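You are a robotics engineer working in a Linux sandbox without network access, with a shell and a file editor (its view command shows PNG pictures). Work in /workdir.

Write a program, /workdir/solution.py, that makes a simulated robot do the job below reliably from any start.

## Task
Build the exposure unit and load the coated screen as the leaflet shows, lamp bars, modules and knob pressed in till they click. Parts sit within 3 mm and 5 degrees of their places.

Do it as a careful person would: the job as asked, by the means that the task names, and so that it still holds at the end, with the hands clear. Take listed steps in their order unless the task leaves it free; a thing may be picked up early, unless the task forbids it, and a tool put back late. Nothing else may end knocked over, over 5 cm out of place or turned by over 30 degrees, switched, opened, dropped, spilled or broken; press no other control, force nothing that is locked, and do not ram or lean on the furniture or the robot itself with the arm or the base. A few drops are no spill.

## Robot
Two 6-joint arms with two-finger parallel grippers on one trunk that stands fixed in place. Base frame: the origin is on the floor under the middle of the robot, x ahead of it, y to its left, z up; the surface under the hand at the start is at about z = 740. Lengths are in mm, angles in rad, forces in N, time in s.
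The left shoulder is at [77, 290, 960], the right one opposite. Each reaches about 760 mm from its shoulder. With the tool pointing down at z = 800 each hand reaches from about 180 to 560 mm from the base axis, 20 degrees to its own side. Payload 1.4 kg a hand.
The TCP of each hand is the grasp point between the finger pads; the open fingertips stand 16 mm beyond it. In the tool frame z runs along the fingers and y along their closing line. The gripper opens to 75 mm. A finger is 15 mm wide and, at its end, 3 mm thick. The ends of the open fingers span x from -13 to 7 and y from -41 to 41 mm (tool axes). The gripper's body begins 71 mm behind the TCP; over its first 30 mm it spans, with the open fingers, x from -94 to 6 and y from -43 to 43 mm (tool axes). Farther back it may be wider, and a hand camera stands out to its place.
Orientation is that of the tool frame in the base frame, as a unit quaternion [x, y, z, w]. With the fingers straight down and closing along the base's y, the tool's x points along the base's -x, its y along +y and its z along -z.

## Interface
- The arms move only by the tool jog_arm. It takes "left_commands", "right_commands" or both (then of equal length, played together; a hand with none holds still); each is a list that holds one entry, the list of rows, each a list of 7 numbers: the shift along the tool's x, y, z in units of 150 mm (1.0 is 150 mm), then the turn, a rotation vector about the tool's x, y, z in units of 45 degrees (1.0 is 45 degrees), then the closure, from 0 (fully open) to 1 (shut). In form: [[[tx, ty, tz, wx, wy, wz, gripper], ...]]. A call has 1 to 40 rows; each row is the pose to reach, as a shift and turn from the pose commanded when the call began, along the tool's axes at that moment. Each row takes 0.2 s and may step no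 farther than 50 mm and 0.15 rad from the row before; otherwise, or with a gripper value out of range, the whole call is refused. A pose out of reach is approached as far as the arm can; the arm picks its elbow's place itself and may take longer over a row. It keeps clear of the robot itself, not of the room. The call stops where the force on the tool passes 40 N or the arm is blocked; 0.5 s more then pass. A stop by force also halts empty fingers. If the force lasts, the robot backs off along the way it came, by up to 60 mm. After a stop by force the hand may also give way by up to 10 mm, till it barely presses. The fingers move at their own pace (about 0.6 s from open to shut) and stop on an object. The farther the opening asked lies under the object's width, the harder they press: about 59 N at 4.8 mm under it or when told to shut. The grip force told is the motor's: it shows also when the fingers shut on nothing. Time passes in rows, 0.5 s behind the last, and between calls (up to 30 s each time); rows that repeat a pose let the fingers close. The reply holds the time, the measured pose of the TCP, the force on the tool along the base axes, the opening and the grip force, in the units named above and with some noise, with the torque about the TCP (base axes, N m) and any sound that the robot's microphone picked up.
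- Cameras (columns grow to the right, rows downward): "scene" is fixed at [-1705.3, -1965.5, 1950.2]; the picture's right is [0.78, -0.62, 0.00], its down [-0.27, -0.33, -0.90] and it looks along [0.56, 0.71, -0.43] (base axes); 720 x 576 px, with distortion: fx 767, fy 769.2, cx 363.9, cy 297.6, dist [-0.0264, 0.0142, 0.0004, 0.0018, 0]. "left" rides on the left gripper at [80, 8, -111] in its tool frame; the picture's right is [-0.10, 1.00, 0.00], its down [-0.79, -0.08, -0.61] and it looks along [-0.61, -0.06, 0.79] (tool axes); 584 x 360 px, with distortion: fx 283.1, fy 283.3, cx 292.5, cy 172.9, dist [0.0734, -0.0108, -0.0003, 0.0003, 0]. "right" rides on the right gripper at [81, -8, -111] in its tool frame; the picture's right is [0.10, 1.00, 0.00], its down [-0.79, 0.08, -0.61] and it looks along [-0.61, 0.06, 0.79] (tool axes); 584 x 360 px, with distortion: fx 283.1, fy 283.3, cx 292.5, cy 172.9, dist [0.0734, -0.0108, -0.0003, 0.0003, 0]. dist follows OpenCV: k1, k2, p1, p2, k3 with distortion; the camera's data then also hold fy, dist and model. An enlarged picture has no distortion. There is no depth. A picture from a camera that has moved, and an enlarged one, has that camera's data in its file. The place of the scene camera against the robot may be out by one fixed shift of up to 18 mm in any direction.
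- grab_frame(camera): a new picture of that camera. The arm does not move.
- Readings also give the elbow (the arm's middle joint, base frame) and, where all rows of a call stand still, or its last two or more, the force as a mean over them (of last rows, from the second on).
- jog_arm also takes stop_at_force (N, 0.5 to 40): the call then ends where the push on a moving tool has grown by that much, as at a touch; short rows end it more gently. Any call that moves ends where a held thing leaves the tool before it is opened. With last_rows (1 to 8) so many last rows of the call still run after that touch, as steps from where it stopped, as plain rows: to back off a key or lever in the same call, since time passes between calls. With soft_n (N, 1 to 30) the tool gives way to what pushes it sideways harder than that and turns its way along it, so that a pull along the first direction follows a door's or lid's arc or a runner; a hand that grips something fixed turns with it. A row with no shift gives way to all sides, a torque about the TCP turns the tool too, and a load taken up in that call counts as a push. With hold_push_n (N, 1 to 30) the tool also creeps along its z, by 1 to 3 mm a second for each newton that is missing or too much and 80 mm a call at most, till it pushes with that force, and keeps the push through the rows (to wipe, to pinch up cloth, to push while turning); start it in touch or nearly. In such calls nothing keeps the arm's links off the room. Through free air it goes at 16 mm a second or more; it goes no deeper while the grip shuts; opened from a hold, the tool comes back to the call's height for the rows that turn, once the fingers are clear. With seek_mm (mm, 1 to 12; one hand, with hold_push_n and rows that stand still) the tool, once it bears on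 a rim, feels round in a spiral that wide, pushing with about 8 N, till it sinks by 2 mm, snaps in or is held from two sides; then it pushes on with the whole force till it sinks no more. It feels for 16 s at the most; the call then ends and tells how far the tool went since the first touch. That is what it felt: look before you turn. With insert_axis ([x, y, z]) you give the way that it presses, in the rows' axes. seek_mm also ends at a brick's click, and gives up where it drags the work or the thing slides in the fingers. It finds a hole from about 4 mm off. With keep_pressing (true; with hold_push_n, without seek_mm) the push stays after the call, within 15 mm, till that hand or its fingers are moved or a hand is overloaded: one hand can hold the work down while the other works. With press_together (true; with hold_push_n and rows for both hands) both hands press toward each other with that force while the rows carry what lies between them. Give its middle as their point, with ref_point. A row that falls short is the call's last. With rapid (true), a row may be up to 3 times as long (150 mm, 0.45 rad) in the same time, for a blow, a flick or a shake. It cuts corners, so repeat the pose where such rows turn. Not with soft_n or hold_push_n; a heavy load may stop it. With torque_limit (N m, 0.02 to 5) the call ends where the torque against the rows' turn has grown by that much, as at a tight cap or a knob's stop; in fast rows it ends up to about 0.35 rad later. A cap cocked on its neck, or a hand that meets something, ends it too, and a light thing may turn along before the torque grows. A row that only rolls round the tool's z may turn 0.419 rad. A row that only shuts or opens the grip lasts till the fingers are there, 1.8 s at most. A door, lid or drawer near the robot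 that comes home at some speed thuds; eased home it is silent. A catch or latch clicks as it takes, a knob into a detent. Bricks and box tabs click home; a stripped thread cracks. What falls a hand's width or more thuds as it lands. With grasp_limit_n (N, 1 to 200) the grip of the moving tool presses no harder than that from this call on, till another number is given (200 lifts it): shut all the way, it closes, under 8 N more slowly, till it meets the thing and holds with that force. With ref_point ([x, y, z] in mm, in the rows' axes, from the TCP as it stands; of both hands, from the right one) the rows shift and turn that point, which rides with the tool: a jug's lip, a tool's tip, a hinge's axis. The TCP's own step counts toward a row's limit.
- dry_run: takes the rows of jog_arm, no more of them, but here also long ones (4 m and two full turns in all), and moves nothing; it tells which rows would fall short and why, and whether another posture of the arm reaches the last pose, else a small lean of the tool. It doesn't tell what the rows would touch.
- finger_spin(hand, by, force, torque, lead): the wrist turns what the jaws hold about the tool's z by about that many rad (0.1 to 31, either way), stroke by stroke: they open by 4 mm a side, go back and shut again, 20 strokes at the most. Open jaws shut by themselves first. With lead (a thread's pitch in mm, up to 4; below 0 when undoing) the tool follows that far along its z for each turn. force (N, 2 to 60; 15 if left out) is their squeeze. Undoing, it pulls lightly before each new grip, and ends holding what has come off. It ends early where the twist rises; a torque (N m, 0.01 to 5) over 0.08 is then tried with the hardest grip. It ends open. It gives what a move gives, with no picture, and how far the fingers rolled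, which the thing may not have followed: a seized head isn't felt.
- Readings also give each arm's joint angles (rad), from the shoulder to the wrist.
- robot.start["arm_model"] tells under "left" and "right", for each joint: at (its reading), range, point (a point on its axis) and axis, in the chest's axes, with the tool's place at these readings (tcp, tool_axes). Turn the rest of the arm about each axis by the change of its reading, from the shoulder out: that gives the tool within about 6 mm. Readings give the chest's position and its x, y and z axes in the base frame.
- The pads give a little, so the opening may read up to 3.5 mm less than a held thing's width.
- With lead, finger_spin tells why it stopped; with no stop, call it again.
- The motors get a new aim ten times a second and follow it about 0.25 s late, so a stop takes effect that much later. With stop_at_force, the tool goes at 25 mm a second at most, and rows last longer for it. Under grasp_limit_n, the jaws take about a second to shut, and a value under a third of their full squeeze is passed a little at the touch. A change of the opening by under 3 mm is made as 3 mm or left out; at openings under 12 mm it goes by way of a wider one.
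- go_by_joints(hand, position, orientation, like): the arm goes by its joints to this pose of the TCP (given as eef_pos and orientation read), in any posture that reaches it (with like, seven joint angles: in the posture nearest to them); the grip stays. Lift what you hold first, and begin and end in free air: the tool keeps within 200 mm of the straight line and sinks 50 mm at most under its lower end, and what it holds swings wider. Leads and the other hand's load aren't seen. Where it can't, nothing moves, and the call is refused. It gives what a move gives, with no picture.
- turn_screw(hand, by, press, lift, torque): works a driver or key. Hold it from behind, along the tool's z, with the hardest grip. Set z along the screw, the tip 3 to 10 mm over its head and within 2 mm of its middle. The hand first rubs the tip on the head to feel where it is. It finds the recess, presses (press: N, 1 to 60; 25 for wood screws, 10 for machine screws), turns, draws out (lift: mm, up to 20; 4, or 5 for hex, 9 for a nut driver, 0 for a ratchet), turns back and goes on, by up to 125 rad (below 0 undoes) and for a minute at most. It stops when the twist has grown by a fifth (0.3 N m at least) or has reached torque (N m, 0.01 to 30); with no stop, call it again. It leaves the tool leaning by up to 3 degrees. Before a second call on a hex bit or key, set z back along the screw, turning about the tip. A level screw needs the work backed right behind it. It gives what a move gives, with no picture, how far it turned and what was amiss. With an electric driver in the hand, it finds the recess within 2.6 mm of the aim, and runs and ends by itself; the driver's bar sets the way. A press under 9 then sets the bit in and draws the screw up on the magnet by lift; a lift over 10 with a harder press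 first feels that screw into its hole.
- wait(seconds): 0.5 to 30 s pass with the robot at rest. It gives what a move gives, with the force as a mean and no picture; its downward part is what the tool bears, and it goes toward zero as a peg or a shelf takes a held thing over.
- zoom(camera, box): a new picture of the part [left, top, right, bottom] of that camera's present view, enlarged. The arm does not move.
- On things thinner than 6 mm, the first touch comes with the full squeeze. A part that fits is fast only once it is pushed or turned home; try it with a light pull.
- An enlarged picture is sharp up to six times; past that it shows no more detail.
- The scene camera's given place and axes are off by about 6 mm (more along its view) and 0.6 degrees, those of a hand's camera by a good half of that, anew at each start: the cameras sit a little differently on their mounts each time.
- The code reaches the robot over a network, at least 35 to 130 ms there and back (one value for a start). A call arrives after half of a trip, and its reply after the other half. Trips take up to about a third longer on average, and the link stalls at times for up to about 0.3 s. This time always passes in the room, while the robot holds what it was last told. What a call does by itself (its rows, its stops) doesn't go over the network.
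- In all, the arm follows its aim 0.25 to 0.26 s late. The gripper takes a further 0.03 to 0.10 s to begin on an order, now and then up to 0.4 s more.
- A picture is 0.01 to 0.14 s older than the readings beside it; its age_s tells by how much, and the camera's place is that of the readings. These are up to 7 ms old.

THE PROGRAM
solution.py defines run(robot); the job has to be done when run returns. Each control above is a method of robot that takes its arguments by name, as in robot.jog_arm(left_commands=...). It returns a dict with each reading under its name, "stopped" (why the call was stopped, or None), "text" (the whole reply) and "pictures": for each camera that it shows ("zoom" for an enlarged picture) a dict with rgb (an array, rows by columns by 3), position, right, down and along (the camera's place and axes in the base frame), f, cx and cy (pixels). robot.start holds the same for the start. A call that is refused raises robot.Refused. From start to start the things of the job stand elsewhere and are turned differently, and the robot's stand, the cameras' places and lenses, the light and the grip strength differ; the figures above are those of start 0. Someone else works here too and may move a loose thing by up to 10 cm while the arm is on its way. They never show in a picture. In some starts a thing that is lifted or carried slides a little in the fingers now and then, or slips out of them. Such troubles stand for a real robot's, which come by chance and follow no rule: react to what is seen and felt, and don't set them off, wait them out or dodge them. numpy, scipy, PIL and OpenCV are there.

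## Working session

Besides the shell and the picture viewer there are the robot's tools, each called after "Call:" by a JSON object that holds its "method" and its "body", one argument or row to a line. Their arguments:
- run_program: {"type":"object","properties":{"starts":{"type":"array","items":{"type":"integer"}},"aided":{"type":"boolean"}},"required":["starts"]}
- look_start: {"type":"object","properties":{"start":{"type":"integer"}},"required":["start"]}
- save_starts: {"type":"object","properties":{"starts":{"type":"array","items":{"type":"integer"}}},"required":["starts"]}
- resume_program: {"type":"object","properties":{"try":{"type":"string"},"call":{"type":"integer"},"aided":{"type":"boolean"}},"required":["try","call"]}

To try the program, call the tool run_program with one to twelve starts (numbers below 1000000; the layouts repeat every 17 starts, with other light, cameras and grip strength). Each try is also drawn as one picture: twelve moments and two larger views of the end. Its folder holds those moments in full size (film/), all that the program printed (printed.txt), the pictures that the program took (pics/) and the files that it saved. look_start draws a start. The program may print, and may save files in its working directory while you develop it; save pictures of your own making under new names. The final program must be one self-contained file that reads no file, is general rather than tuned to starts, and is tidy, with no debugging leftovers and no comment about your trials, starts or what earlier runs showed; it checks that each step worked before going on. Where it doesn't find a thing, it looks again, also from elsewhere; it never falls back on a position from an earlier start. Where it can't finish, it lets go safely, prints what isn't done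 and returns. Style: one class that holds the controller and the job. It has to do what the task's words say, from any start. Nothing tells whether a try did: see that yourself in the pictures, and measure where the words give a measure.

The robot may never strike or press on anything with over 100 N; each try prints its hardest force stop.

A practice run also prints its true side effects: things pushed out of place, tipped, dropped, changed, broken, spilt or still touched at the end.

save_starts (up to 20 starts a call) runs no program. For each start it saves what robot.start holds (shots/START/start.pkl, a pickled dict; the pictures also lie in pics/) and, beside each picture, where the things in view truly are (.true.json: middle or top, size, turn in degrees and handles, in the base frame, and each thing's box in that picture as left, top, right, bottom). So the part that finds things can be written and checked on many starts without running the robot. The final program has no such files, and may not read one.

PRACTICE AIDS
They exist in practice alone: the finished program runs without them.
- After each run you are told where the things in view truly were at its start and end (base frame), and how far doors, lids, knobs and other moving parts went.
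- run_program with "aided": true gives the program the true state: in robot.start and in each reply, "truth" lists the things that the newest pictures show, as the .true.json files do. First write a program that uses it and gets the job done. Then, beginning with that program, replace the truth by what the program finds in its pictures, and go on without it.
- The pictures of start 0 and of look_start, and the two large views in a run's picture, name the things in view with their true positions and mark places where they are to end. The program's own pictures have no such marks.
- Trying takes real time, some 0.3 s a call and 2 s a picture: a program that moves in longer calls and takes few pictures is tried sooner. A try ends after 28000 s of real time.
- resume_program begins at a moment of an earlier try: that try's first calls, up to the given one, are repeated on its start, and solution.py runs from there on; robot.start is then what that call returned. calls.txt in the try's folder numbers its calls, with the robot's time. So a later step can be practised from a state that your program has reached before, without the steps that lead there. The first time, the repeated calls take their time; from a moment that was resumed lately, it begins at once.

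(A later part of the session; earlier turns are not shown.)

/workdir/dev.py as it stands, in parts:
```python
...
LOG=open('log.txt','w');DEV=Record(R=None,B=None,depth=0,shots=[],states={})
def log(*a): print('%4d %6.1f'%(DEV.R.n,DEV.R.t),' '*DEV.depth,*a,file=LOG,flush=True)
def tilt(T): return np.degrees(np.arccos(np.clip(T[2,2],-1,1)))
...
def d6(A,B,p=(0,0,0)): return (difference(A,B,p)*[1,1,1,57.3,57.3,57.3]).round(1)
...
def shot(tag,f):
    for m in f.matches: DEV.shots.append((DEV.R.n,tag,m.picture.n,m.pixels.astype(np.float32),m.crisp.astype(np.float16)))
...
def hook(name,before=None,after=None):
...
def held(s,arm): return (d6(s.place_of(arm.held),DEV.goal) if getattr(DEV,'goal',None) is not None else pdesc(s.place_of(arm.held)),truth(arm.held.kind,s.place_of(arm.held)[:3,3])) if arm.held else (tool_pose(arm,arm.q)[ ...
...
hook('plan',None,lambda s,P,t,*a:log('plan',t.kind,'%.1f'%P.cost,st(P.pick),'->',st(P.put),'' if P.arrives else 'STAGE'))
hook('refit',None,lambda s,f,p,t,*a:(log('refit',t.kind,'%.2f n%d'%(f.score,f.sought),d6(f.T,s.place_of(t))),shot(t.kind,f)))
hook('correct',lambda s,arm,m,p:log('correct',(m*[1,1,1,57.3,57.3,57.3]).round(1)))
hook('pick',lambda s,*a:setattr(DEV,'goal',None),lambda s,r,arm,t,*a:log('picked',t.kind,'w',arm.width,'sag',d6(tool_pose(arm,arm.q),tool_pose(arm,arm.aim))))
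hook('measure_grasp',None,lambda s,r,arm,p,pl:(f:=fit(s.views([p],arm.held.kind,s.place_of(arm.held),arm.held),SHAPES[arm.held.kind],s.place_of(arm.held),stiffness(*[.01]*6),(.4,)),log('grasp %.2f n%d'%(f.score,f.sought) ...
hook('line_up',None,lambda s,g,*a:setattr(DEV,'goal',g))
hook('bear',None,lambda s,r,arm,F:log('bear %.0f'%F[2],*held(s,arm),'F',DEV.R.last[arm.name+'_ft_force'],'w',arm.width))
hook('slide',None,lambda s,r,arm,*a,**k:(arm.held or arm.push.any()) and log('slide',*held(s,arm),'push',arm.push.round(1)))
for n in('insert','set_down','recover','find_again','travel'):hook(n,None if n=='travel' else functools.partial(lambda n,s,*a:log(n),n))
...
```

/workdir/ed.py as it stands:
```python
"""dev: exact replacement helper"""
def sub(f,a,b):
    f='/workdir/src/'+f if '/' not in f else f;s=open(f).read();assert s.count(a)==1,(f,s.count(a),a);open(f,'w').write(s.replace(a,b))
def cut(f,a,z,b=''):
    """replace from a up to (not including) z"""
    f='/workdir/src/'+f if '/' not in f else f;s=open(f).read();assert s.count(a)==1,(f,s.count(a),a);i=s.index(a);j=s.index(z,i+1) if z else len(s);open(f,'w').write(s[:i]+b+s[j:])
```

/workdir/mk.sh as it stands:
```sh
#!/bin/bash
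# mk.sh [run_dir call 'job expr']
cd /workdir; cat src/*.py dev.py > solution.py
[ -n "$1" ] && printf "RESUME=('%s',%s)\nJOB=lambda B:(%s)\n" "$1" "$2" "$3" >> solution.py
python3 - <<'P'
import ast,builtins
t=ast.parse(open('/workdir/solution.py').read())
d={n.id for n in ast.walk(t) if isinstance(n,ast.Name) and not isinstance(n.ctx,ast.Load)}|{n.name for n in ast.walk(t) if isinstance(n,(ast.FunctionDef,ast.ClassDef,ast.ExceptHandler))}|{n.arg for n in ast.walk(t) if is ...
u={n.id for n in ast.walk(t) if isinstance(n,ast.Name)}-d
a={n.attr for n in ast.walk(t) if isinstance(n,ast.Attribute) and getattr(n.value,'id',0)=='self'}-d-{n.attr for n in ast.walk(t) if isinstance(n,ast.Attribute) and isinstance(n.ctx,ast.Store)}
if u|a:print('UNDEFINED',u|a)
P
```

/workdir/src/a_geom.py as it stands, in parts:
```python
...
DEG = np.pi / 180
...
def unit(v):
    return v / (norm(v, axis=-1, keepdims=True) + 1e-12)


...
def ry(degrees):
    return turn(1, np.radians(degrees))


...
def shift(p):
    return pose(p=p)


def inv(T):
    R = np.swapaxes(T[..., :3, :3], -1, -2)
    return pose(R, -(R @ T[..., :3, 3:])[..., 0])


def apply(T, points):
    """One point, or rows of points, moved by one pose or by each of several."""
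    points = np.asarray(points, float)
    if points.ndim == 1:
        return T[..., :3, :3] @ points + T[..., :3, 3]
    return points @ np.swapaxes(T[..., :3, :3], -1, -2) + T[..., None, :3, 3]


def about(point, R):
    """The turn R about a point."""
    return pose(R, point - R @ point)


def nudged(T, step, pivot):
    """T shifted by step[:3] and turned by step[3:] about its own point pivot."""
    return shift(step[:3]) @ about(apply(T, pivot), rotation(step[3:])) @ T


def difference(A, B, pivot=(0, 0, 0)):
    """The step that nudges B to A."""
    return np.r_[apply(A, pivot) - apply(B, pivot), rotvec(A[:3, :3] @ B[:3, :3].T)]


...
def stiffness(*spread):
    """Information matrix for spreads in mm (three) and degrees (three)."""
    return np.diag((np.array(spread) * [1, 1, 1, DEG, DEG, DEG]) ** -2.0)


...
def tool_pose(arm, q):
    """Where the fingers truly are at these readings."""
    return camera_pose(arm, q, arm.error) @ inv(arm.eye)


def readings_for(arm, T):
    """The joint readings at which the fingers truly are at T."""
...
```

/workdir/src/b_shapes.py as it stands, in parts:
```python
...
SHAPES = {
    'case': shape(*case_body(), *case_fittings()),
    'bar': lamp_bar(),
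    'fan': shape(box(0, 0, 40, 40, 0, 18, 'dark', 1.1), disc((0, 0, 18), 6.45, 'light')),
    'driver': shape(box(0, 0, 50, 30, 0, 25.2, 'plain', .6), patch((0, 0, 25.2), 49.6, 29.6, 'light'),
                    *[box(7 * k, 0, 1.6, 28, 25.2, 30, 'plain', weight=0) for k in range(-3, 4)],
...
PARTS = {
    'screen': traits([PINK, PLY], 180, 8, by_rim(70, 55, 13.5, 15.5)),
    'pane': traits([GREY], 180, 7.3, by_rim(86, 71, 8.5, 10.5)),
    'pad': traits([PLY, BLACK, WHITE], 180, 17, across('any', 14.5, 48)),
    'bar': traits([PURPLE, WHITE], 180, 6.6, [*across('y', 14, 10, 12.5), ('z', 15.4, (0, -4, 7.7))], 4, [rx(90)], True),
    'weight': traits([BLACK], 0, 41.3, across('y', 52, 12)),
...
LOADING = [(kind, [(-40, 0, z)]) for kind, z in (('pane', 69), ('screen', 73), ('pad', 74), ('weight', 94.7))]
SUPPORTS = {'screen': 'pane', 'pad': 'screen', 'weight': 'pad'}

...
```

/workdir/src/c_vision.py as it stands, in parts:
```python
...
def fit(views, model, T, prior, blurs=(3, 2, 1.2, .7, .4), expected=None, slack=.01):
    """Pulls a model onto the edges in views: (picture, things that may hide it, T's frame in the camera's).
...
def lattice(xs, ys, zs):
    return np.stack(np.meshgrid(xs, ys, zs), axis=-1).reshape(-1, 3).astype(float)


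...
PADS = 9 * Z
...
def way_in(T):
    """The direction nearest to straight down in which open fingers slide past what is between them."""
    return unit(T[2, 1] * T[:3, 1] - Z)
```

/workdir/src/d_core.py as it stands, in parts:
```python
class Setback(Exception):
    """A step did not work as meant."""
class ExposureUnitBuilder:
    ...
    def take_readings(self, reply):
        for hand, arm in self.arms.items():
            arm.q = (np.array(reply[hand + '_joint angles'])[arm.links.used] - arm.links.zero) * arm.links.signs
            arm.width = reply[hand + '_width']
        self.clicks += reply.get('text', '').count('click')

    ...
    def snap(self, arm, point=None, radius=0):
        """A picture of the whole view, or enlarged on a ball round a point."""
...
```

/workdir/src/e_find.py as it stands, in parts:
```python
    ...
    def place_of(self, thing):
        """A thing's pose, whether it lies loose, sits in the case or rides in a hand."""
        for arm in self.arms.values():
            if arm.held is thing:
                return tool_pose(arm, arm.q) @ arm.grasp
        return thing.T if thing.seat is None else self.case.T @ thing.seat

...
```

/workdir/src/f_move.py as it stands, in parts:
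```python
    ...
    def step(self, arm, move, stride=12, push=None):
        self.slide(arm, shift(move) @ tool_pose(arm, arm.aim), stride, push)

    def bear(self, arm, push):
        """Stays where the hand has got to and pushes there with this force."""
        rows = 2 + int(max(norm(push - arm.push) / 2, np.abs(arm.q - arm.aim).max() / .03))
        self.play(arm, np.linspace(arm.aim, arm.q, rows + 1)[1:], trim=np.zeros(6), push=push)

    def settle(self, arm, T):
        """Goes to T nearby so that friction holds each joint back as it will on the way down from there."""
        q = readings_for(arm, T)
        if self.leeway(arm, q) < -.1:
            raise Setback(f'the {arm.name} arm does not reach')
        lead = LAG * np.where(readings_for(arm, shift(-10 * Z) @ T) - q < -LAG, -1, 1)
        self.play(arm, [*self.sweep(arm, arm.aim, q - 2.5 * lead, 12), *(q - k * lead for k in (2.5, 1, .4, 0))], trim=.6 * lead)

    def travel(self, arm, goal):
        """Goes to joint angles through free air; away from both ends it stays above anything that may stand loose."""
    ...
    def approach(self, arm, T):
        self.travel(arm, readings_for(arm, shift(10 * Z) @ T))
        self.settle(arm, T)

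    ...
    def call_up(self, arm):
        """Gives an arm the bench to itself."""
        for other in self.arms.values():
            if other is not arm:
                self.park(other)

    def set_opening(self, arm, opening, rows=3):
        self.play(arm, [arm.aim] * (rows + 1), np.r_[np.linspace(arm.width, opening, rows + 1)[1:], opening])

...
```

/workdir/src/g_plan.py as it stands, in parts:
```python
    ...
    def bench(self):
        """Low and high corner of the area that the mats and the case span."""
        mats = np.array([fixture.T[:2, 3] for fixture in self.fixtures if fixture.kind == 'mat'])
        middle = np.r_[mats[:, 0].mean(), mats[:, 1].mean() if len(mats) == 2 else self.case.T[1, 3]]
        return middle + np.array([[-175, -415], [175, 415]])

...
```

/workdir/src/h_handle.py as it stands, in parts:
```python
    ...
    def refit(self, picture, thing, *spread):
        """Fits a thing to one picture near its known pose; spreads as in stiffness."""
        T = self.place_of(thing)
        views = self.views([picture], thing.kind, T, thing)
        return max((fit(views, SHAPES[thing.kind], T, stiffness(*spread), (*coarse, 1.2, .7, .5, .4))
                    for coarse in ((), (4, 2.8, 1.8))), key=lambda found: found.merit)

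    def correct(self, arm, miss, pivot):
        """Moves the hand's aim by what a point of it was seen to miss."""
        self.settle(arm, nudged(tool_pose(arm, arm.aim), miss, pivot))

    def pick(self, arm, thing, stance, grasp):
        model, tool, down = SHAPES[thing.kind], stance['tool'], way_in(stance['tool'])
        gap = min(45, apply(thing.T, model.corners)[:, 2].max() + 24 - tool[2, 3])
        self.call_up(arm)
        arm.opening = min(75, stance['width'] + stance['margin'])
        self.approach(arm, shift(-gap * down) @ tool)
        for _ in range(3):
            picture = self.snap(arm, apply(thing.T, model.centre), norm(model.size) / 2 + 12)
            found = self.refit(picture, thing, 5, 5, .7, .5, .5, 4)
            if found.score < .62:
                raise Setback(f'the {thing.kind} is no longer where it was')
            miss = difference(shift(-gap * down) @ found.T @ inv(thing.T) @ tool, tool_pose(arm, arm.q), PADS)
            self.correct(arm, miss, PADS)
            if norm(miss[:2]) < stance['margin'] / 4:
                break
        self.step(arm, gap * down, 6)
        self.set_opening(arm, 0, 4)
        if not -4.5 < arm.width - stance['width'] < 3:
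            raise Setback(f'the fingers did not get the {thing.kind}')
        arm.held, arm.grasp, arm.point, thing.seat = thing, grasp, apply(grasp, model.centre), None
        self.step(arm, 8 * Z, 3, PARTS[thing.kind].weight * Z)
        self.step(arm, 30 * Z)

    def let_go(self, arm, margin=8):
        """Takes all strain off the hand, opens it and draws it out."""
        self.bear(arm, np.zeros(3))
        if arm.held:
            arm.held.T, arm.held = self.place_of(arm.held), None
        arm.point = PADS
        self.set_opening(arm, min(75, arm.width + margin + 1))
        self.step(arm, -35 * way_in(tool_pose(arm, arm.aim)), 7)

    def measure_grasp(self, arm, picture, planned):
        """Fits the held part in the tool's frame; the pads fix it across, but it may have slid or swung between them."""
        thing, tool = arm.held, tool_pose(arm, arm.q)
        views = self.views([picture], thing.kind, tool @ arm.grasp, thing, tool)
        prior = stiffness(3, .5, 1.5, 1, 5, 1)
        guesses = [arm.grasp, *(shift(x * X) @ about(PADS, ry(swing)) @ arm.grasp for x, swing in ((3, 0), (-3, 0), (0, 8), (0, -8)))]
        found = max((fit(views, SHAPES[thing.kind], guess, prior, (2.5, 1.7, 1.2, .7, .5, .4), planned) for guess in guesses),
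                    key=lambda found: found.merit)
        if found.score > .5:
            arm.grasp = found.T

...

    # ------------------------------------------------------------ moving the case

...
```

```bash
cd /workdir && cut -c1-200 runs/017_start3/log.txt | head -60; wc -l runs/017_start3/log.txt
```

```text
 228    0.0  -- state
 228    0.0   plan bar 2.5 r@[ 453 -202  769] tilt7 ask0 m16 -> r@[358  92 772] tilt7 ask0 m8 
 233  424.2    refit bar 0.91 n204 [-0.2  2.6 -0.3  0.5  0.5  0.3]
 233  424.2    correct [-1.2  2.4 -1.6  0.6  1.   0.1]
 237  430.8    slide [ 448.3 -199.1  751.1] y-88.4 T1.8 true [446.0, -198.0, 759.0] y-89 T1 push [0.  0.  0.2]
 238  432.0    slide [ 449.9 -200.   780.4] y-88.5 T1.8 true [447.0, -198.0, 788.0] y-89 T1 push [0.  0.  0.2]
 238  432.0   picked bar w 13.1 sag [-1.6 -1.4 -6.4 -0.2  0.7  0.3]
 238  432.0   insert
 241  439.4     grasp 0.99 n125 [ 1.3  0.1 -2.1 -0.4  0.2  0.3]
 241  439.4     refit case 0.97 n353 [-1.6 -1.8 -0.2 -0.1  0.3 -0.1]
 241  439.4     correct [ 1.   1.4 -8.9  0.6 -0.3  0. ]
 243  441.5     grasp 0.98 n125 [ 1.4  0.1 -2.3 -0.5  0.   0.4]
 243  441.5     refit case 0.98 n369 [-1.  -1.   0.8  0.2  0.2 -0.2]
 243  441.5     correct [ 0.8  0.6  1.  -0.1 -0.1 -0.1]
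 245  443.8     grasp 0.99 n125 [ 1.4  0.1 -2.2 -0.3  0.2  0.2]
 245  443.8     refit case 0.98 n340 [-0.8 -2.   0.  -0.   0.2 -0.2]
 245  443.8     correct [-0.5 -0.2 -1.9 -0.   0.1 -0.1]
 247  446.1     grasp 0.99 n125 [ 1.3  0.1 -2.1 -0.4  0.2  0.2]
 247  446.1     refit case 0.98 n336 [ 0.  -2.   0.9  0.1  0.3 -0.3]
 247  446.1     correct [-0.9 -0.8 -1.1 -0.2  0.3  0.1]
 249  448.5     grasp 1.00 n125 [ 1.2  0.1 -1.9 -0.5  0.1  0.3]
 249  448.5     refit case 0.98 n339 [-1.1 -0.8  1.3  0.1  0.2 -0.1]
 249  448.5     correct [-2.  -1.1  0.2 -0.   0.   0.2]
 251  450.8     grasp 0.98 n125 [ 1.4  0.1 -2.1 -0.4  0.3  0.3]
 251  450.8     refit case 0.97 n382 [-0.3 -2.2  0.7  0.1  0.3 -0.2]
 251  450.8     correct [ 1.2  2.1  2.4  0.4 -0.3 -0. ]
 253  453.1     grasp 0.98 n125 [ 1.4  0.1 -2.2 -0.2  0.2  0.2]
 253  453.1     refit case 0.98 n343 [-0.8 -1.5  1.1  0.1  0.3 -0.1]
 254  455.4    slide [-0.6  1.8  4.8  0.2 -0.4  0.2] true [355.0, 94.0, 765.0] y-93 T1 push [0.  0.  0.2]
 255  456.6    bear -2 [ 0.1  1.1  4.7  0.4 -0.5  0.1] true [355.0, 94.0, 765.0] y-93 T1 F [-6.9, -8.9, 1.3] w 13.0
 256  457.8    bear 0 [ 1.1  0.3  5.4  0.5 -0.7 -0.2] true [355.0, 94.0, 765.0] y-93 T1 F [-1.5, -2.5, -1.9] w 13.0
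 257  459.0    slide [-0.5 -1.9 10.4 -0.2 -0.2 -0.1] true [354.0, 92.0, 770.0] y-93 T1 push [0.  0.  0.2]
 258  459.0     grasp 0.96 n125 [ 1.5  0.  -2.5 -0.5  0.3  0.3]
 258  459.0     refit case 0.98 n367 [-0.  -2.5  1.3  0.1  0.2 -0.3]
 258  459.0     correct [ 1.6  2.7  0.1  0.2 -0.1 -0.1]
 260  461.3     grasp 0.99 n125 [ 1.4  0.1 -2.2 -0.4  0.2  0.2]
 260  461.3     refit case 0.98 n320 [-1.1 -1.4  0.8  0.   0.3 -0. ]
 260  461.3     correct [-1.5 -1.5 -1.7 -0.2  0.5 -0. ]
 262  463.7     grasp 0.99 n125 [ 1.2  0.  -2.  -0.1  0.   0.2]
 262  463.7     refit case 0.97 n339 [-0.2 -2.5  0.8  0.1  0.3 -0.3]
 263  465.6    slide [-0.4  1.4  5.   0.2 -0.3  0. ] true [355.0, 94.0, 765.0] y-93 T1 push [0.  0.  0.2]
 264  466.8    bear -2 [-0.2  0.4  2.1  0.1 -0.5  0.1] true [355.0, 93.0, 762.0] y-93 T1 F [1.2, 2.0, 0.3] w 13.0
 265  467.6    slide [-0.2  0.5  1.1  0.  -0.4  0.1] true [355.0, 93.0, 762.0] y-93 T1 push [-0. -0. -2.]
 266  469.2    bear -8 [-0.6  0.3 -0.2  0.3 -0.1  0.1] true [355.0, 93.0, 761.0] y-93 T0 F [-0.3, -0.8, 9.1] w 13.0
 267  470.9        >> ['heard: snap']
 267  470.9    bear -14 [-1.2  0.2 -2.6  0.3  0.2  0. ] true [356.0, 93.0, 760.0] y-93 T0 F [-5.1, -6.3, 13.3] w 13.0
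 268  472.5    bear -20 [-2.   0.4 -3.6  0.3  0.3  0.1] true [356.0, 93.0, 760.0] y-93 T0 F [2.5, 3.8, 19.6] w 13.0
 269  474.1    bear -26 [-3.6 -1.5 -5.9 -0.1  0.7  0.1] true [356.0, 93.0, 760.0] y-93 T0 F [-0.3, -1.1, 24.1] w 13.0
 270  475.5    bear -31 [ -6.6  -2.6 -11.9  -0.3   0.8   0.3] true [356.0, 93.0, 760.0] y-93 T0 F [-2.6, -1.7, 28.3] w 13.1
 271  479.5    bear 0 [-1.1  1.2 -0.8  0.7 -0.1  0.1] true [356.0, 93.0, 760.0] y-93 T0 F [-1.6, -2.1, 4.0] w 13.0
 273  482.5  -- state
 273  482.5   plan bar 2.5 r@[ 540 -201  769] tilt14 ask0 m16 -> r@[394  89 772] tilt14 ask0 m8 
 276  488.3    refit bar 0.94 n200 [ 0.2  1.8 -0.6  0.6  0.1  0.1]
 276  488.3    correct [ 0.3  2.2 -0.3  0.8  0.2 -0.3]
 280  495.1    slide [ 538.  -196.3  750.4] y-89.0 T0.9 true [535.0, -196.0, 758.0] y-89 T1 push [0.  0.  0.2]
 281  496.3    slide [ 538.6 -197.9  779.7] y-89.2 T1.1 true [536.0, -196.0, 787.0] y-89 T1 push [0.  0.  0.2]
 281  496.3   picked bar w 13.1 sag [-1.4 -1.6 -8.1 -0.3  0.7 -0. ]
 281  496.3   insert
 284  503.5     grasp 0.97 n125 [ 1.2  0.  -1.9 -0.6 -0.3  0.3]
 284  503.5     refit case 0.96 n325 [-0.6 -1.7  1.6  0.1  0.3 -0.2]
277 runs/017_start3/log.txt
```

```bash
cd /workdir && sed -n 60,277p runs/017_start3/log.txt | grep -v -E 'refit case|grasp ' | sed -E 's/ +/ /g; s/push.*//' | cut -c1-150
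```

```text
 284 503.5 correct [ -1.4 -1. -12.8 -0.3 0.1 -0.2]
 286 505.6 correct [ 1.4 2.8 1.8 0.5 -0.2 0.1]
 289 509.9 slide [ 0.2 -0.1 1.8 -0.2 -0. 0.1] true [392.0, 91.0, 762.0] y-93 T1 
 290 511.1 bear -2 [ 0.9 -1. 0.9 -0.3 0. 0.1] true [391.0, 91.0, 762.0] y-93 T1 F [1.7, 1.7, 1.7] w 13.0
 291 511.9 slide [ 1.7 -0.8 2.1 -0. -0.2 0.1] true [391.0, 91.0, 762.0] y-93 T1 
 292 513.5 bear -8 [-0.1 -1.4 -0.3 0.3 0.3 -0. ] true [391.0, 91.0, 761.0] y-93 T0 F [2.8, 3.3, 7.1] w 13.0
 293 515.1 bear -14 [-1.2 -2.4 -2.1 -0. 0.7 -0. ] true [391.0, 91.0, 761.0] y-93 T0 F [-2.3, -2.3, 13.2] w 13.0
 294 516.7 >> ['heard: snap']
 294 516.7 bear -20 [-0.3 -2.6 -3.5 0. 0.8 0.1] true [392.0, 91.0, 760.0] y-93 T0 F [-1.2, -0.6, 19.7] w 13.0
 295 518.3 bear -26 [-3. -4.3 -6.3 -0.4 1.2 0.2] true [392.0, 91.0, 760.0] y-93 T0 F [1.6, 2.0, 25.1] w 13.0
 296 519.7 bear -31 [ -5.4 -5.8 -11.9 -0.8 1.5 0.3] true [392.0, 91.0, 760.0] y-93 T0 F [3.4, 3.4, 29.6] w 13.0
 297 523.7 bear 0 [ 0.3 -0.2 -0.4 0.7 0.2 0.1] true [392.0, 91.0, 760.0] y-93 T0 F [-6.3, -6.2, 2.4] w 13.0
 299 527.1 -- state
 299 527.1 plan bar 3.8 r@[ 409 -204 768] tilt22 ask0 m16 -> r@[430 86 771] tilt22 ask0 m8 
 302 533.0 refit bar 0.96 n198 [-0.1 0.5 -0.7 0.7 0.6 -0.1]
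 302 533.0 correct [-0.8 1. -1.2 0.8 0.7 -0.3]
 306 539.3 slide [ 405.5 -201.5 751.7] y-88.9 T1.6 true [403.0, -199.0, 759.0] y-89 T1 
 307 540.5 slide [ 404.6 -202.2 781.4] y-89.0 T1.3 true [401.0, -199.0, 789.0] y-89 T1 
 307 540.5 picked bar w 13.0 sag [-3.1 -2.5 -5.5 -0.3 0.5 0.2]
 307 540.5 insert
 310 547.7 correct [ -0.7 -1. -10.5 0.1 -0.4 0. ]
 312 549.9 correct [-0.8 -0.1 -1.1 0.2 0.1 -0. ]
 314 552.2 correct [ 0.4 0.5 1.8 0.1 -0.2 -0. ]
 317 556.9 slide [-0.4 0. 1.3 0.1 -0.1 -0.1] true [427.0, 90.0, 762.0] y-93 T1 
 318 558.1 bear -2 [-0.8 -0.3 1.8 0.1 -0. -0.2] true [427.0, 89.0, 762.0] y-93 T1 F [2.6, 1.3, 1.9] w 13.0
 319 558.9 slide [-0.5 -0.8 0.8 0. -0. -0.1] true [427.0, 89.0, 762.0] y-93 T1 
 320 560.5 bear -8 [-1.8 -1.2 -0.3 -0. 0.4 -0.1] true [427.0, 89.0, 761.0] y-93 T1 F [-4.5, -6.1, 6.8] w 13.0
 321 562.1 bear -14 [-3.5 -1.6 -2.1 -0.1 0.8 0. ] true [427.0, 89.0, 761.0] y-93 T0 F [-2.3, -2.7, 13.9] w 13.0
 322 563.7 bear -20 [-4. -3.7 -5.1 -0.1 0.9 -0.1] true [427.0, 89.0, 760.0] y-93 T1 F [3.2, 4.2, 17.9] w 13.0
 323 565.4 bear -26 [-5.9 -4.7 -7.5 -0.4 1. -0. ] true [427.0, 89.0, 760.0] y-93 T1 F [-1.2, -1.9, 25.9] w 13.0
 324 566.8 bear -31 [ -7.5 -7.5 -14. -0.9 1.6 -0. ] true [427.0, 89.0, 760.0] y-93 T1 F [3.9, 4.1, 28.5] w 13.0
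 325 570.8 bear 0 [-0.2 -0.8 -0.5 0.9 -0.1 0.1] true [427.0, 89.0, 760.0] y-93 T1 F [-3.9, -3.8, 1.0] w 13.0
 326 572.6 >> ['heard: snap']
 327 574.2 -- state
 327 574.2 plan bar 5.3 r@[ 361 -217 768] tilt29 ask0 m16 -> r@[466 83 771] tilt30 ask0 m8 
 330 580.1 refit bar 0.95 n201 [ 0.7 2. -0.5 0.5 -0.2 0.2]
 330 580.1 correct [ 1.1 2.4 -0.2 0.5 0.1 -0.1]
 334 586.5 slide [ 359.3 -210.7 754.3] y-89.5 T0.6 true [357.0, -210.0, 761.0] y90 T0 
 335 587.7 slide [ 359. -211.8 784.1] y-89.7 T0.8 true [356.0, -209.0, 790.0] y90 T1 
 335 587.7 picked bar w 13.1 sag [-3.2 -1.3 -4.1 -0.1 0.7 0.1]
 335 587.7 insert
 338 595.1 correct [ -0.9 1.3 -10.6 0.2 -0.8 0.6]
 340 597.3 correct [-0.7 0.2 -2.1 0.1 0.1 -0.2]
 342 599.6 correct [ 0. -0.6 1.3 -0.4 0.2 0. ]
 344 602.0 correct [-0.4 -0.9 0.1 -0. -0.2 0. ]
 346 604.3 correct [ 0.7 -0. 1.2 0.2 -0.3 -0.2]
 348 606.7 correct [ 1.1 0.4 2.8 0.1 0.1 -0.1]
 351 611.4 slide [ 0.5 -0. 4.9 0.2 -0. 0.2] true [464.0, 87.0, 764.0] y87 T1 
 352 612.6 bear -2 [ 1.7 -1.7 2.7 0.1 -0.1 -0. ] true [463.0, 87.0, 762.0] y87 T1 F [5.1, 4.6, 1.4] w 13.0
 353 613.4 slide [ 1. -1.1 2.3 0.2 -0. 0.1] true [463.0, 87.0, 762.0] y87 T1 
 354 615.0 bear -8 [ 0.1 -2. 0.4 0.1 0.3 -0.1] true [463.0, 87.0, 761.0] y87 T1 F [-1.0, -0.5, 6.6] w 13.0
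 355 616.6 bear -14 [-1.1 -2.8 -1.4 -0.2 0.5 -0.2] true [463.0, 87.0, 761.0] y87 T1 F [5.1, 5.4, 12.1] w 13.0
 356 618.2 >> ['heard: snap']
 356 618.2 bear -20 [-3.8 -4.6 -6. -0.5 1.1 -0.2] true [463.0, 87.0, 760.0] y87 T1 F [1.5, 1.2, 19.2] w 13.1
 357 619.8 bear -26 [-6.2 -5.3 -9. -0.7 1.4 -0.1] true [463.0, 87.0, 760.0] y87 T1 F [-0.8, -0.8, 23.6] w 13.1
 358 621.2 bear -31 [ -8.3 -7.2 -14.9 -1.2 1.9 -0.2] true [463.0, 87.0, 760.0] y87 T0 F [-1.9, 0.0, 27.9] w 13.1
 359 625.3 bear 0 [ 0.6 -0.9 0. 0.8 0.4 -0.4] true [463.0, 87.0, 760.0] y87 T0 F [5.9, 4.4, 2.3] w 13.1
 361 628.7 -- state
 361 628.7 plan fan 0.7 r@[ 483 -295 773] tilt7 ask0 m16 -> r@[417 -49 790] tilt7 ask0 m8 
 364 635.2 refit fan 1.00 n94 [ 0.6 0.4 -0.1 0.6 -0. 0.2]
 364 635.2 correct [-0. 0.7 -0.6 0.5 -0. -0.2]
 368 641.8 slide [ 481. -296.1 751.6] y-89.0 T0.7 true [479.0, -293.0, 760.0] y-179 T1 
 369 643.0 slide [ 479.6 -296.2 779.2] y-89.0 T0.7 true [477.0, -293.0, 788.0] y-179 T1 
 369 643.0 picked fan w 39.1 sag [-2.9 -0.7 -7.8 -0.1 0.6 0.2]
 369 643.0 insert
 372 649.4 correct [ -2.3 -0.7 -11.8 -2.3 0.5 -0.2]
 374 651.5 correct [-0.4 2.9 -4.4 1.6 0.2 0.1]
 376 653.6 correct [-0.7 -1.4 -0.8 0.8 -0.3 -0.4]
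 379 658.2 slide [ 1.4 0.5 10.3 -0.5 -1.1 0.3] true [414.0, -47.0, 782.0] y177 T0 
 380 659.4 bear -2 [ 0.8 0. 10.4 -0.6 -1. 0.3] true [414.0, -47.0, 782.0] y177 T0 F [2.2, 0.6, 2.1] w 39.1
 381 660.6 bear 0 [ 0.9 -1.1 11.5 -0.7 -0.9 0.1] true [414.0, -47.0, 782.0] y177 T0 F [-0.4, -1.1, -0.5] w 39.1
 382 661.4 slide [ 1.1 -0.9 11.7 -0.7 -1. 0.1] true [414.0, -47.0, 782.0] y177 T0 
 383 661.4 correct [-0.1 1.2 -1.7 0.8 0.9 -0.1]
 385 663.7 correct [-0.2 -0.5 -1.5 0.3 0.5 -0.1]
 388 668.1 slide [ 0.7 0.3 9.2 0.2 -0. -0.2] true [414.0, -46.0, 782.0] y177 T1 
 389 669.3 bear -2 [ 1. 0.6 10.2 0.2 -0.1 -0.2] true [414.0, -46.0, 782.0] y177 T1 F [-2.2, -2.1, 1.1] w 39.1
 390 670.5 bear 0 [ 1.6 -0.6 10.9 0.1 -0.1 -0.2] true [415.0, -46.0, 782.0] y177 T1 F [3.0, 3.5, -1.1] w 39.1
 391 671.3 slide [ 1.2 -0.9 11. 0. -0. -0.2] true [414.0, -46.0, 783.0] y177 T1 
 392 671.3 correct [-0.8 -1.9 -2.3 -0.2 -1. -0.8]
 394 673.6 correct [-0.6 2.3 -3.6 1.5 0.4 0.5]
 396 675.7 correct [-1. -1.5 -0.3 -1.1 0.3 0.3]
 398 678.1 correct [-0.6 1.4 -0.9 0.4 -0.2 -0.2]
 400 680.4 correct [-1.4 -1.6 0.6 -1.3 0.2 0.5]
 402 682.7 correct [ 0.3 1.8 -2. 1.6 0.8 0.1]
 404 685.1 correct [-0.4 -1.1 0.1 -0.9 0.5 -0.3]
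 406 689.0 slide [ 0. 0.5 8.7 0.9 -0.2 0.1] true [413.0, -47.0, 782.0] y177 T1 
 407 690.2 bear -2 [ 0.5 -0.7 9.3 0.8 -0.3 0. ] true [413.0, -47.0, 782.0] y177 T1 F [0.0, -0.4, 1.2] w 39.0
 408 691.4 bear 0 [ 0.7 -2.1 10. 0.6 -0.2 0. ] true [413.0, -47.0, 782.0] y177 T1 F [3.2, 2.9, 0.7] w 39.0
 409 692.2 slide [ 0.3 -2.5 10.6 0.5 -0.1 0. ] true [413.0, -48.0, 782.0] y177 T1 
 410 692.2 correct [ 1.1 2.7 -0.5 -0.5 -1.1 -1.7]
 412 694.5 correct [-1.1 0.5 -2.1 0.2 0.5 1.5]
 414 696.9 correct [-0.7 0.6 -0.8 -0.3 0.1 -0.1]
 416 699.2 correct [-0.7 0. -0.4 -0. 0.3 0.2]
 419 703.6 slide [ 1.2 2.6 10.2 -0.3 -0. 0.7] true [414.0, -45.0, 782.0] y177 T0 
 420 704.8 bear -2 [ 1.4 2.1 10.6 -0.2 0.1 0.6] true [414.0, -45.0, 782.0] y177 T0 F [-1.4, -0.7, 2.2] w 39.0
 421 706.0 bear 0 [ 1.9 1. 11.9 -0.3 0.1 0.5] true [415.0, -44.0, 783.0] y177 T0 F [-1.4, -1.3, -0.1] w 39.0
 422 706.8 slide [ 2.3 0.2 12.5 -0.4 0.1 0.4] true [415.0, -45.0, 783.0] y177 T0 
 423 706.8 correct [-1. -5. -2.2 0.4 -0.4 -0.7]
 425 709.1 correct [-0.5 0.3 -1.1 -4.6 0.9 0. ]
 427 711.5 correct [-2. 1.1 -1. 7.1 0.1 0.9]
 429 713.8 correct [ 0.3 -0.5 1.4 -2.9 -0.5 -0.6]
 432 718.4 slide [-0.3 -2.4 7. 3.6 -0.9 0.3] true [413.0, -50.0, 778.0] y176 T0 
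 433 719.6 bear -2 [ 0.9 -3.5 7.9 3.7 -1. 0. ] true [413.0, -50.0, 778.0] y176 T0 F [-1.5, 0.4, 2.0] w 39.0
 434 720.8 bear 0 [ 1.1 -4.5 8. 3.6 -0.9 0. ] true [414.0, -50.0, 778.0] y177 T0 F [1.6, 1.6, -1.4] w 39.0
 435 721.8 slide [ 1.1 -4.8 9.5 3.5 -0.9 0. ] true [414.0, -50.0, 779.0] y177 T0 
 435 721.8 SETBACK in insert the fan does not go in
 435 721.8 recover
Traceback (most recent call last):
 File "solution.py", line 1579, in attempt
 self.insert(arm, seat)
 ~~~~~~~~~~~^^^^^^^^^^^
 File "solution.py", line 1639, in g
 try:r=f(s,*a,**k)
 ~^^^^^^^^^^
 File "solution.py", line 1478, in insert
 raise Setback(f'the {thing.kind} does not go in')
<run_path>.Setback: the fan does not go in

During handling of the above exception, another exception occurred:

Traceback (most recent call last):
 File "solution.py", line 1673, in dev_run
 job(B)
 ~~~^^^
 File "solution.py", line 1678, in <lambda>
 JOB=lambda B:(B.install(FITTING),B.move_case(shift(70*X)@B.case.T),B.install(LOADING))
 ~~~~~~~~~^^^^^^^^^
 File "solution.py", line 1596, in install
 self.attempt(loose, self.open_seats(kind, places))
 ~~~~~~~~~~~~^^^^^^^^^^^^^^^^^^^^^^^^^^^^^^^^^^^^^^
 File "solution.py", line 1639, in g
 try:r=f(s,*a,**k)
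 ~^^^^^^^^^^
 File "solution.py", line 1585, in attempt
 self.recover(thing)
 ~~~~~~~~~~~~^^^^^^^
 File "solution.py", line 1639, in g
 try:r=f(s,*a,**k)
 ~^^^^^^^^^^
 File "solution.py", line 1563, in recover
 raise NotImplementedError
NotImplementedError
 435 721.8 end; cpu 13
```

```bash
cd /workdir && sed -n 60,277p runs/017_start3/log.txt | grep -E '^ (37[0-9]|38[0-9]|42[0-9]|431)' | grep -E 'refit case|grasp '| sed -E 's/ +/ /g; s/push.*//' | cut -c1-150; python3 show.py 017_start3 253,372,378,431 2
```

```text
 372 649.4 grasp 0.72 n67 [ 0.2 0.1 -1. -0.1 -2.5 -0. ]
 372 649.4 refit case 0.93 n547 [-2.1 -1.8 0.8 0. 0.4 0. ]
 374 651.5 grasp 0.89 n67 [ 5.3 -0.4 -8.1 0.2 0.1 0. ]
 374 651.5 refit case 0.93 n506 [-1.6 -2.4 0.9 -0. 0.4 -0. ]
 376 653.6 grasp 0.91 n66 [ 3.1 -0.2 -4.8 -0.6 0.5 -0.7]
 376 653.6 refit case 0.93 n546 [-1.2 -1.7 0.6 -0. 0.4 0. ]
 378 656.0 grasp 0.91 n66 [ 3.5 -0.3 -5.3 0.4 0.9 -0.5]
 378 656.0 refit case 0.94 n541 [-2.1 -1.5 0.7 -0. 0.4 0. ]
 383 661.4 grasp 0.91 n66 [ 3.5 -0.3 -5.4 0.3 1. -0.2]
 383 661.4 refit case 0.94 n547 [-0.7 -2.5 1.2 -0.1 0.4 -0.2]
 385 663.7 grasp 0.88 n66 [ 3.6 -0.4 -5.5 0.7 1.5 -0. ]
 385 663.7 refit case 0.94 n569 [-0.1 -3.3 0.9 -0.1 0.4 -0.3]
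 387 666.0 grasp 0.88 n66 [ 3.3 -0.3 -5.1 0.5 1.2 -0. ]
 387 666.0 refit case 0.93 n551 [-0.9 -1.9 0.8 -0.1 0.3 0.1]
 423 706.8 grasp 0.88 n66 [ 3.6 -0.3 -5.5 -0.5 1.1 -0.9]
 423 706.8 refit case 0.92 n569 [ 0.3 -3.9 0.8 -0.1 0.4 -0.4]
 425 709.1 grasp 0.94 n66 [ 3.9 -0.3 -7.1 0.1 -5.6 -0.8]
 425 709.1 refit case 0.95 n508 [-0.7 -1.2 1.3 0. 0.3 0. ]
 427 711.5 grasp 0.86 n66 [ 3.2 0.3 -4.1 0.3 6.8 0.3]
 427 711.5 refit case 0.93 n507 [-1.7 -1.9 0.4 -0. 0.4 -0.1]
 429 713.8 grasp 0.91 n66 [ 2.8 -0.2 -4.7 -0.9 -0.8 -0.7]
 429 713.8 refit case 0.94 n507 [-1.9 -2.3 0.3 -0. 0.5 -0. ]
 431 716.1 grasp 0.89 n66 [ 4.3 -0.5 -7.2 0.3 -2.9 -0.7]
 431 716.1 refit case 0.93 n507 [-1.3 -1.6 1.2 -0. 0.4 0.1]
```

View /workdir/m.png

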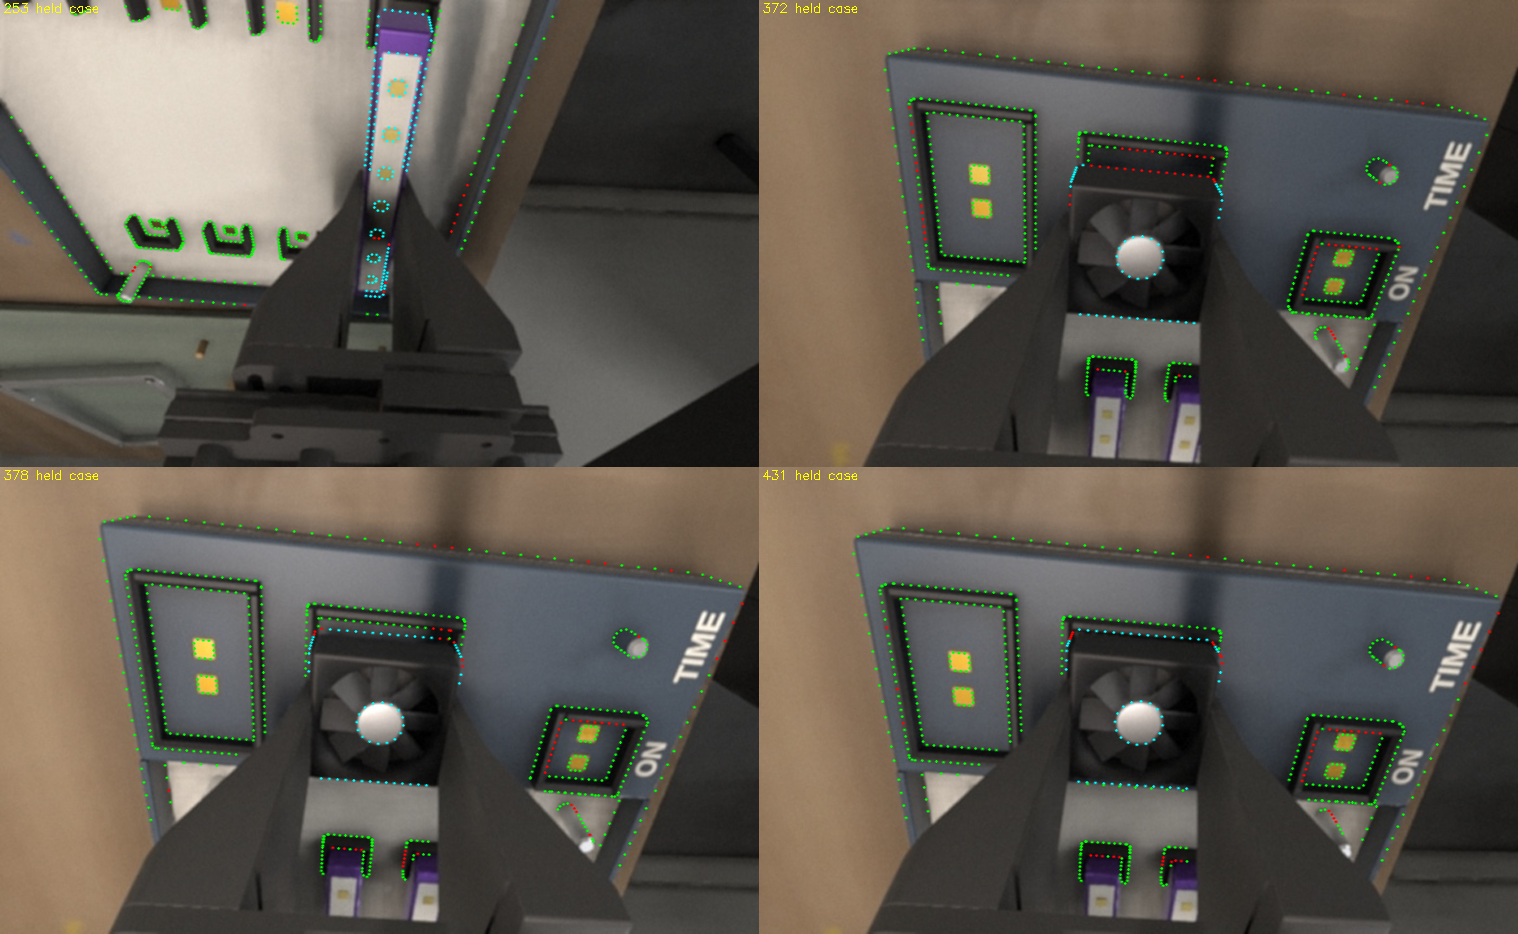

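```bash
cd /workdir
python3 - <<'P'
from ed import *
sub('d_core.py',"self.clicks += reply.get('text', '').count('click')","self.clicks += any(sound in reply.get('text', '') for sound in ('click', 'snap'))")
cut('h_handle.py',"    def pick(self","    def let_go",'''    def close_up(self, arm, thing):
        model = SHAPES[thing.kind]
        return self.snap(arm, apply(self.place_of(thing), model.centre), norm(model.size) / 2 + 12)

    def pick(self, arm, thing, stance, grasp):
        model, down = SHAPES[thing.kind], way_in(stance['tool'])
        gap = min(45, apply(thing.T, model.corners)[:, 2].max() + 24 - stance['tool'][2, 3])
        self.call_up(arm)
        arm.opening = min(75, stance['width'] + stance['margin'])
        self.approach(arm, shift(-gap * down) @ stance['tool'])
        for _ in range(3):
            found = self.refit(self.close_up(arm, thing), thing, 5, 5, .7, .5, .5, 4)
            if found.score < .62:
                raise Setback(f'the {thing.kind} is no longer where it was')
            tool = found.T @ inv(thing.T) @ stance['tool']
            miss = difference(shift(-gap * down) @ tool, tool_pose(arm, arm.q), PADS)
            self.correct(arm, miss, PADS)
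            if norm(miss[:2]) < stance['margin'] / 4:
                break
        self.step(arm, gap * down, 6)
        self.set_opening(arm, 0, 4)
        if not -4.5 < arm.width - stance['width'] < 3:
            raise Setback(f'the fingers did not get the {thing.kind}')
        along_pads = difference(inv(tool_pose(arm, arm.q)) @ tool, np.eye(4), PADS) * [1, 0, 1, 0, 1, 0]
        arm.held, arm.grasp, thing.seat = thing, nudged(np.eye(4), along_pads, PADS) @ grasp, None
        self.measure_grasp(arm, self.close_up(arm, thing), grounded=True)
        arm.point = apply(arm.grasp, model.centre)
        self.step(arm, 8 * Z, 3, PARTS[thing.kind].weight * Z)
        self.step(arm, 30 * Z)

''')
cut('h_handle.py',"    def measure_grasp(self","    # ------------------------------------------------------------ moving the case",'''    def measure_grasp(self, arm, picture, grounded=False):
        """Fits the held part between the pads, as one picture tells little about its distance.

        While it stands on the ground its height is known; afterwards it can only have slid down or swung."""
        thing, tool = arm.held, tool_pose(arm, arm.q)
        model, down = SHAPES[thing.kind], way_in(tool) @ tool[:3, :3]
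        views = self.views([picture], thing.kind, tool @ arm.grasp, thing, tool)
        free, fixed = (np.cross(Y, down), down)[::1 if grounded else -1]
        turns = np.diag([1, 1 if grounded else 4, .7]) * DEG
        modes = np.block([[np.array([3 * free, .25 * fixed, .5 * Y]), np.zeros((3, 3))],
                          [np.cross(turns, apply(arm.grasp, model.centre) - PADS), turns]])
        prior = np.linalg.inv(modes.T @ modes)
        guesses = [shift(slid * free) @ about(PADS, ry(swing)) @ arm.grasp
                   for slid, swing in ((0, 0), (3, 0), (-3, 0), (7, 0), (0, 8), (0, -8))]
        found = max((fit(views, model, guess, prior, (2.5, 1.7, 1.2, .7, .5, .4), arm.grasp) for guess in guesses),
                    key=lambda found: found.merit)
        still = fit(views, model, arm.grasp, stiffness(.15, .15, .15, .2, .2, .2), (.5, .4))
        if not grounded and found.merit < still.merit + .1 * still.sought:
            found = still
        if found.score > .5:
            arm.grasp = found.T
        return found.score

    def set_down(self, arm, stance):
        """Puts the held part on the bench."""
        self.travel(arm, readings_for(arm, shift(25 * Z) @ stance['tool']))
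        self.measure_grasp(arm, self.close_up(arm, arm.held))
        self.settle(arm, shift(10 * Z) @ stance['tool'] @ stance['grasp'] @ inv(arm.grasp))
        self.step(arm, -11 * Z, 2.5)
        self.bear(arm, -1.5 * Z)
        self.let_go(arm, stance['margin'])

    def sight_seat(self, arm, seat):
        """Looks at the held part and its place together, and returns that place as this arm sees it."""
        thing = arm.held
        base = next((other for other in self.things if other.kind == SUPPORTS.get(thing.kind)), self.case)
        picture = self.snap(arm, self.place_of(thing)[:3, 3], norm(SHAPES[thing.kind].size[:2]) / 2 + 45)
        self.measure_grasp(arm, picture)
        found = self.refit(picture, base, 5, 5, 1, .3, .3, 2)
        if found.score < .55:
            raise Setback(f'the {base.kind} is no longer where it was')
        return found.T @ inv(self.place_of(base)) @ self.case.T @ seat

    def line_up(self, arm, seat, aside):
        """Steers the held part by sight to just over its place."""
        part = PARTS[arm.held.kind]
        foot = lattice([-.5, .5], [-.5, .5], [0]) * SHAPES[arm.held.kind].size * bool(part.period)
        for look in range(7):
            goal, now = shift((part.entry + HOVER) * Z + aside) @ self.sight_seat(arm, seat), self.place_of(arm.held)
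            off = apply(goal, foot) - apply(now, foot)
            if norm(off[:, :2], axis=1).max() < .5 + .15 * look and np.abs(off[:, 2]).max() < 3:
                break
            miss = difference(goal, now)
            self.correct(arm, miss * (1 if norm(miss[:3]) > 4 else .6), arm.grasp[:3, 3])

    def press_home(self, arm):
        """Presses harder and harder until the part clicks; a part held slightly askew clicks only once it is let go."""
        clicks, opening = self.clicks, arm.width + 5
        for forces in ((9, 14, 19, 24), (12, 20, 25, 29), (15, 24, 29, 33)):
            self.set_opening(arm, 0)
            for force in forces:
                if self.clicks == clicks:
                    self.bear(arm, -force * Z)
            self.bear(arm, np.zeros(3))
            self.set_opening(arm, opening)
            if self.clicks > clicks:
                return True
        return False

    def insert(self, arm, seat):
        """Lowers the held part into its place; where it lands on the rim, that tells its true distance for the next try."""
        thing, part = arm.held, PARTS[arm.held.kind]
        self.approach(arm, shift((part.entry + 15) * Z) @ self.case.T @ seat @ inv(arm.grasp))
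        ahead = unit(np.cross(tool_pose(arm, arm.q)[:3, 1], Z))
        for along, across in ((0, 0), (0, 0), (1, 0), (-1, 0), (0, 1), (0, -1), (2, 0), (-2, 0)):
            self.line_up(arm, seat, 1.1 * (along * ahead + across * np.cross(Z, ahead)))
            self.step(arm, -(HOVER + 5) * Z, 2)
            self.bear(arm, -4 * Z)
            goal = self.sight_seat(arm, seat)
            height = (inv(goal) @ self.place_of(thing))[2, 3]
            if height < part.entry - 1.8:
                self.step(arm, -max(height, 0) * Z, 4)
                if part.clicks and not self.press_home(arm):
                    break
                self.let_go(arm)
                thing.seat = seat
                return
            tool = tool_pose(arm, arm.q)
            ray = arm.eye[:3, 3] - arm.grasp[:3, 3]
            arm.grasp = shift(np.clip(part.entry - .5 - height, -4, 4) * ray / (tool[2, :3] @ ray)) @ arm.grasp
            self.bear(arm, part.weight * Z)
            self.step(arm, (HOVER + 4) * Z, 4)
            self.settle(arm, shift((part.entry + HOVER) * Z) @ goal @ inv(arm.grasp))
        raise Setback(f'the {thing.kind} does not go in')

''')
sub('b_shapes.py',"SUPPORTS = {","HOVER = 4\nSUPPORTS = {")
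s=open('dev.py').read()
i=s.index("hook('measure_grasp'");j=s.index("hook('bear'")
s=s[:i]+'''def mg(s,r,arm,p,grounded=False):
    f=fit(s.views([p],arm.held.kind,s.place_of(arm.held),arm.held),SHAPES[arm.held.kind],s.place_of(arm.held),stiffness(*[.01]*6),(.4,));shot('held',f);d=d6(arm.grasp,DEV.g,apply(inv(DEV.g),PADS));DEV.gs=r
    if grounded or abs(d).max()>.45 or r<.6:log('grasp %.2f n%d'%(r,f.sought),d)
hook('measure_grasp',lambda s,arm,*a,**k:setattr(DEV,'g',arm.grasp),mg)
hook('sight_seat',None,lambda s,g,arm,seat:(setattr(DEV,'goal',g),log('see %.2f/%.2f'%(DEV.gs,DEV.rs),*held(s,arm))))
'''+s[j:]
s=s.replace("hook('refit',None,lambda s,f,p,t,*a:(log(","hook('refit',None,lambda s,f,p,t,*a:(setattr(DEV,'rs',f.score),(p.arm.held and f.score>.8 and abs(d6(f.T,s.place_of(t))).max()<4) or log(")
s=s.replace("hook('correct',lambda s,arm,m,p:log(","hook('correct',lambda s,arm,m,p:arm.held or log(")
s=s.replace("def log(*a): print('%4d %6.1f'%(DEV.R.n,DEV.R.t),' '*DEV.depth,*a,file=LOG,flush=True)","def log(*a): print(DEV.R.n,' '.join(' '.join(map(str,a)).replace('[ ','[').replace('. ',' ').replace('.0,','').replace('.0]',']').replace(' ]',']').split()),file=LOG,flush=True)")
s=s.replace("hook('slide',None,lambda s,r,arm,*a,**k:(arm.held or arm.push.any()) and log('slide',*held(s,arm),'push',arm.push.round(1)))","hook('slide',None,lambda s,r,arm,*a,**k:(arm.held and SHAPES[arm.held.kind].size[1]>45) and log('slide',*held(s,arm),'F',DEV.R.last[arm.name+'_ft_force']))")
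open('dev.py','w').write(s)
P
./mk.sh 017_start3 361 'B.install(FITTING),B.move_case(shift(70*X)@B.case.T),B.install(LOADING)'; head -5 runs/017_start3/calls.txt; tail -3 runs/017_start3/calls.txt
```

```text
1 2.8 s jog_arm
2 4.8 s jog_arm
3 6.4 s jog_arm
4 6.5 s zoom
5 8.5 s jog_arm
433 719.6 s jog_arm
434 720.8 s jog_arm
435 721.8 s jog_arm
```

```bash
cd /workdir && python3 - <<'P'
from ed import *
sub('h_handle.py',"""            self.correct(arm, miss * (1 if norm(miss[:3]) > 4 else .6), arm.grasp[:3, 3])
""","""            self.correct(arm, miss * (1 if norm(miss[:3]) > 4 else .6), arm.grasp[:3, 3])
        return HOVER
""")
sub('h_handle.py',"""np.abs(off[:, 2]).max() < 3:
                break""","""np.abs(off[:, 2]).max() < 3:
                return HOVER - off[:, 2].mean()""")
sub('h_handle.py',"to just over its place.","to just over its place, and returns how far over.")
sub('h_handle.py',"""            self.line_up(arm, seat, 1.1 * (along * ahead + across * np.cross(Z, ahead)))
            self.step(arm, -(HOVER + 5) * Z, 2)""","""            gap = self.line_up(arm, seat, 1.1 * (along * ahead + across * np.cross(Z, ahead)))
            self.step(arm, -(gap + 6) * Z, 2)""")
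P
./mk.sh 017_start3 361 'B.install(FITTING),B.move_case(shift(70*X)@B.case.T),B.install(LOADING)'
```

```text
(no output)
```

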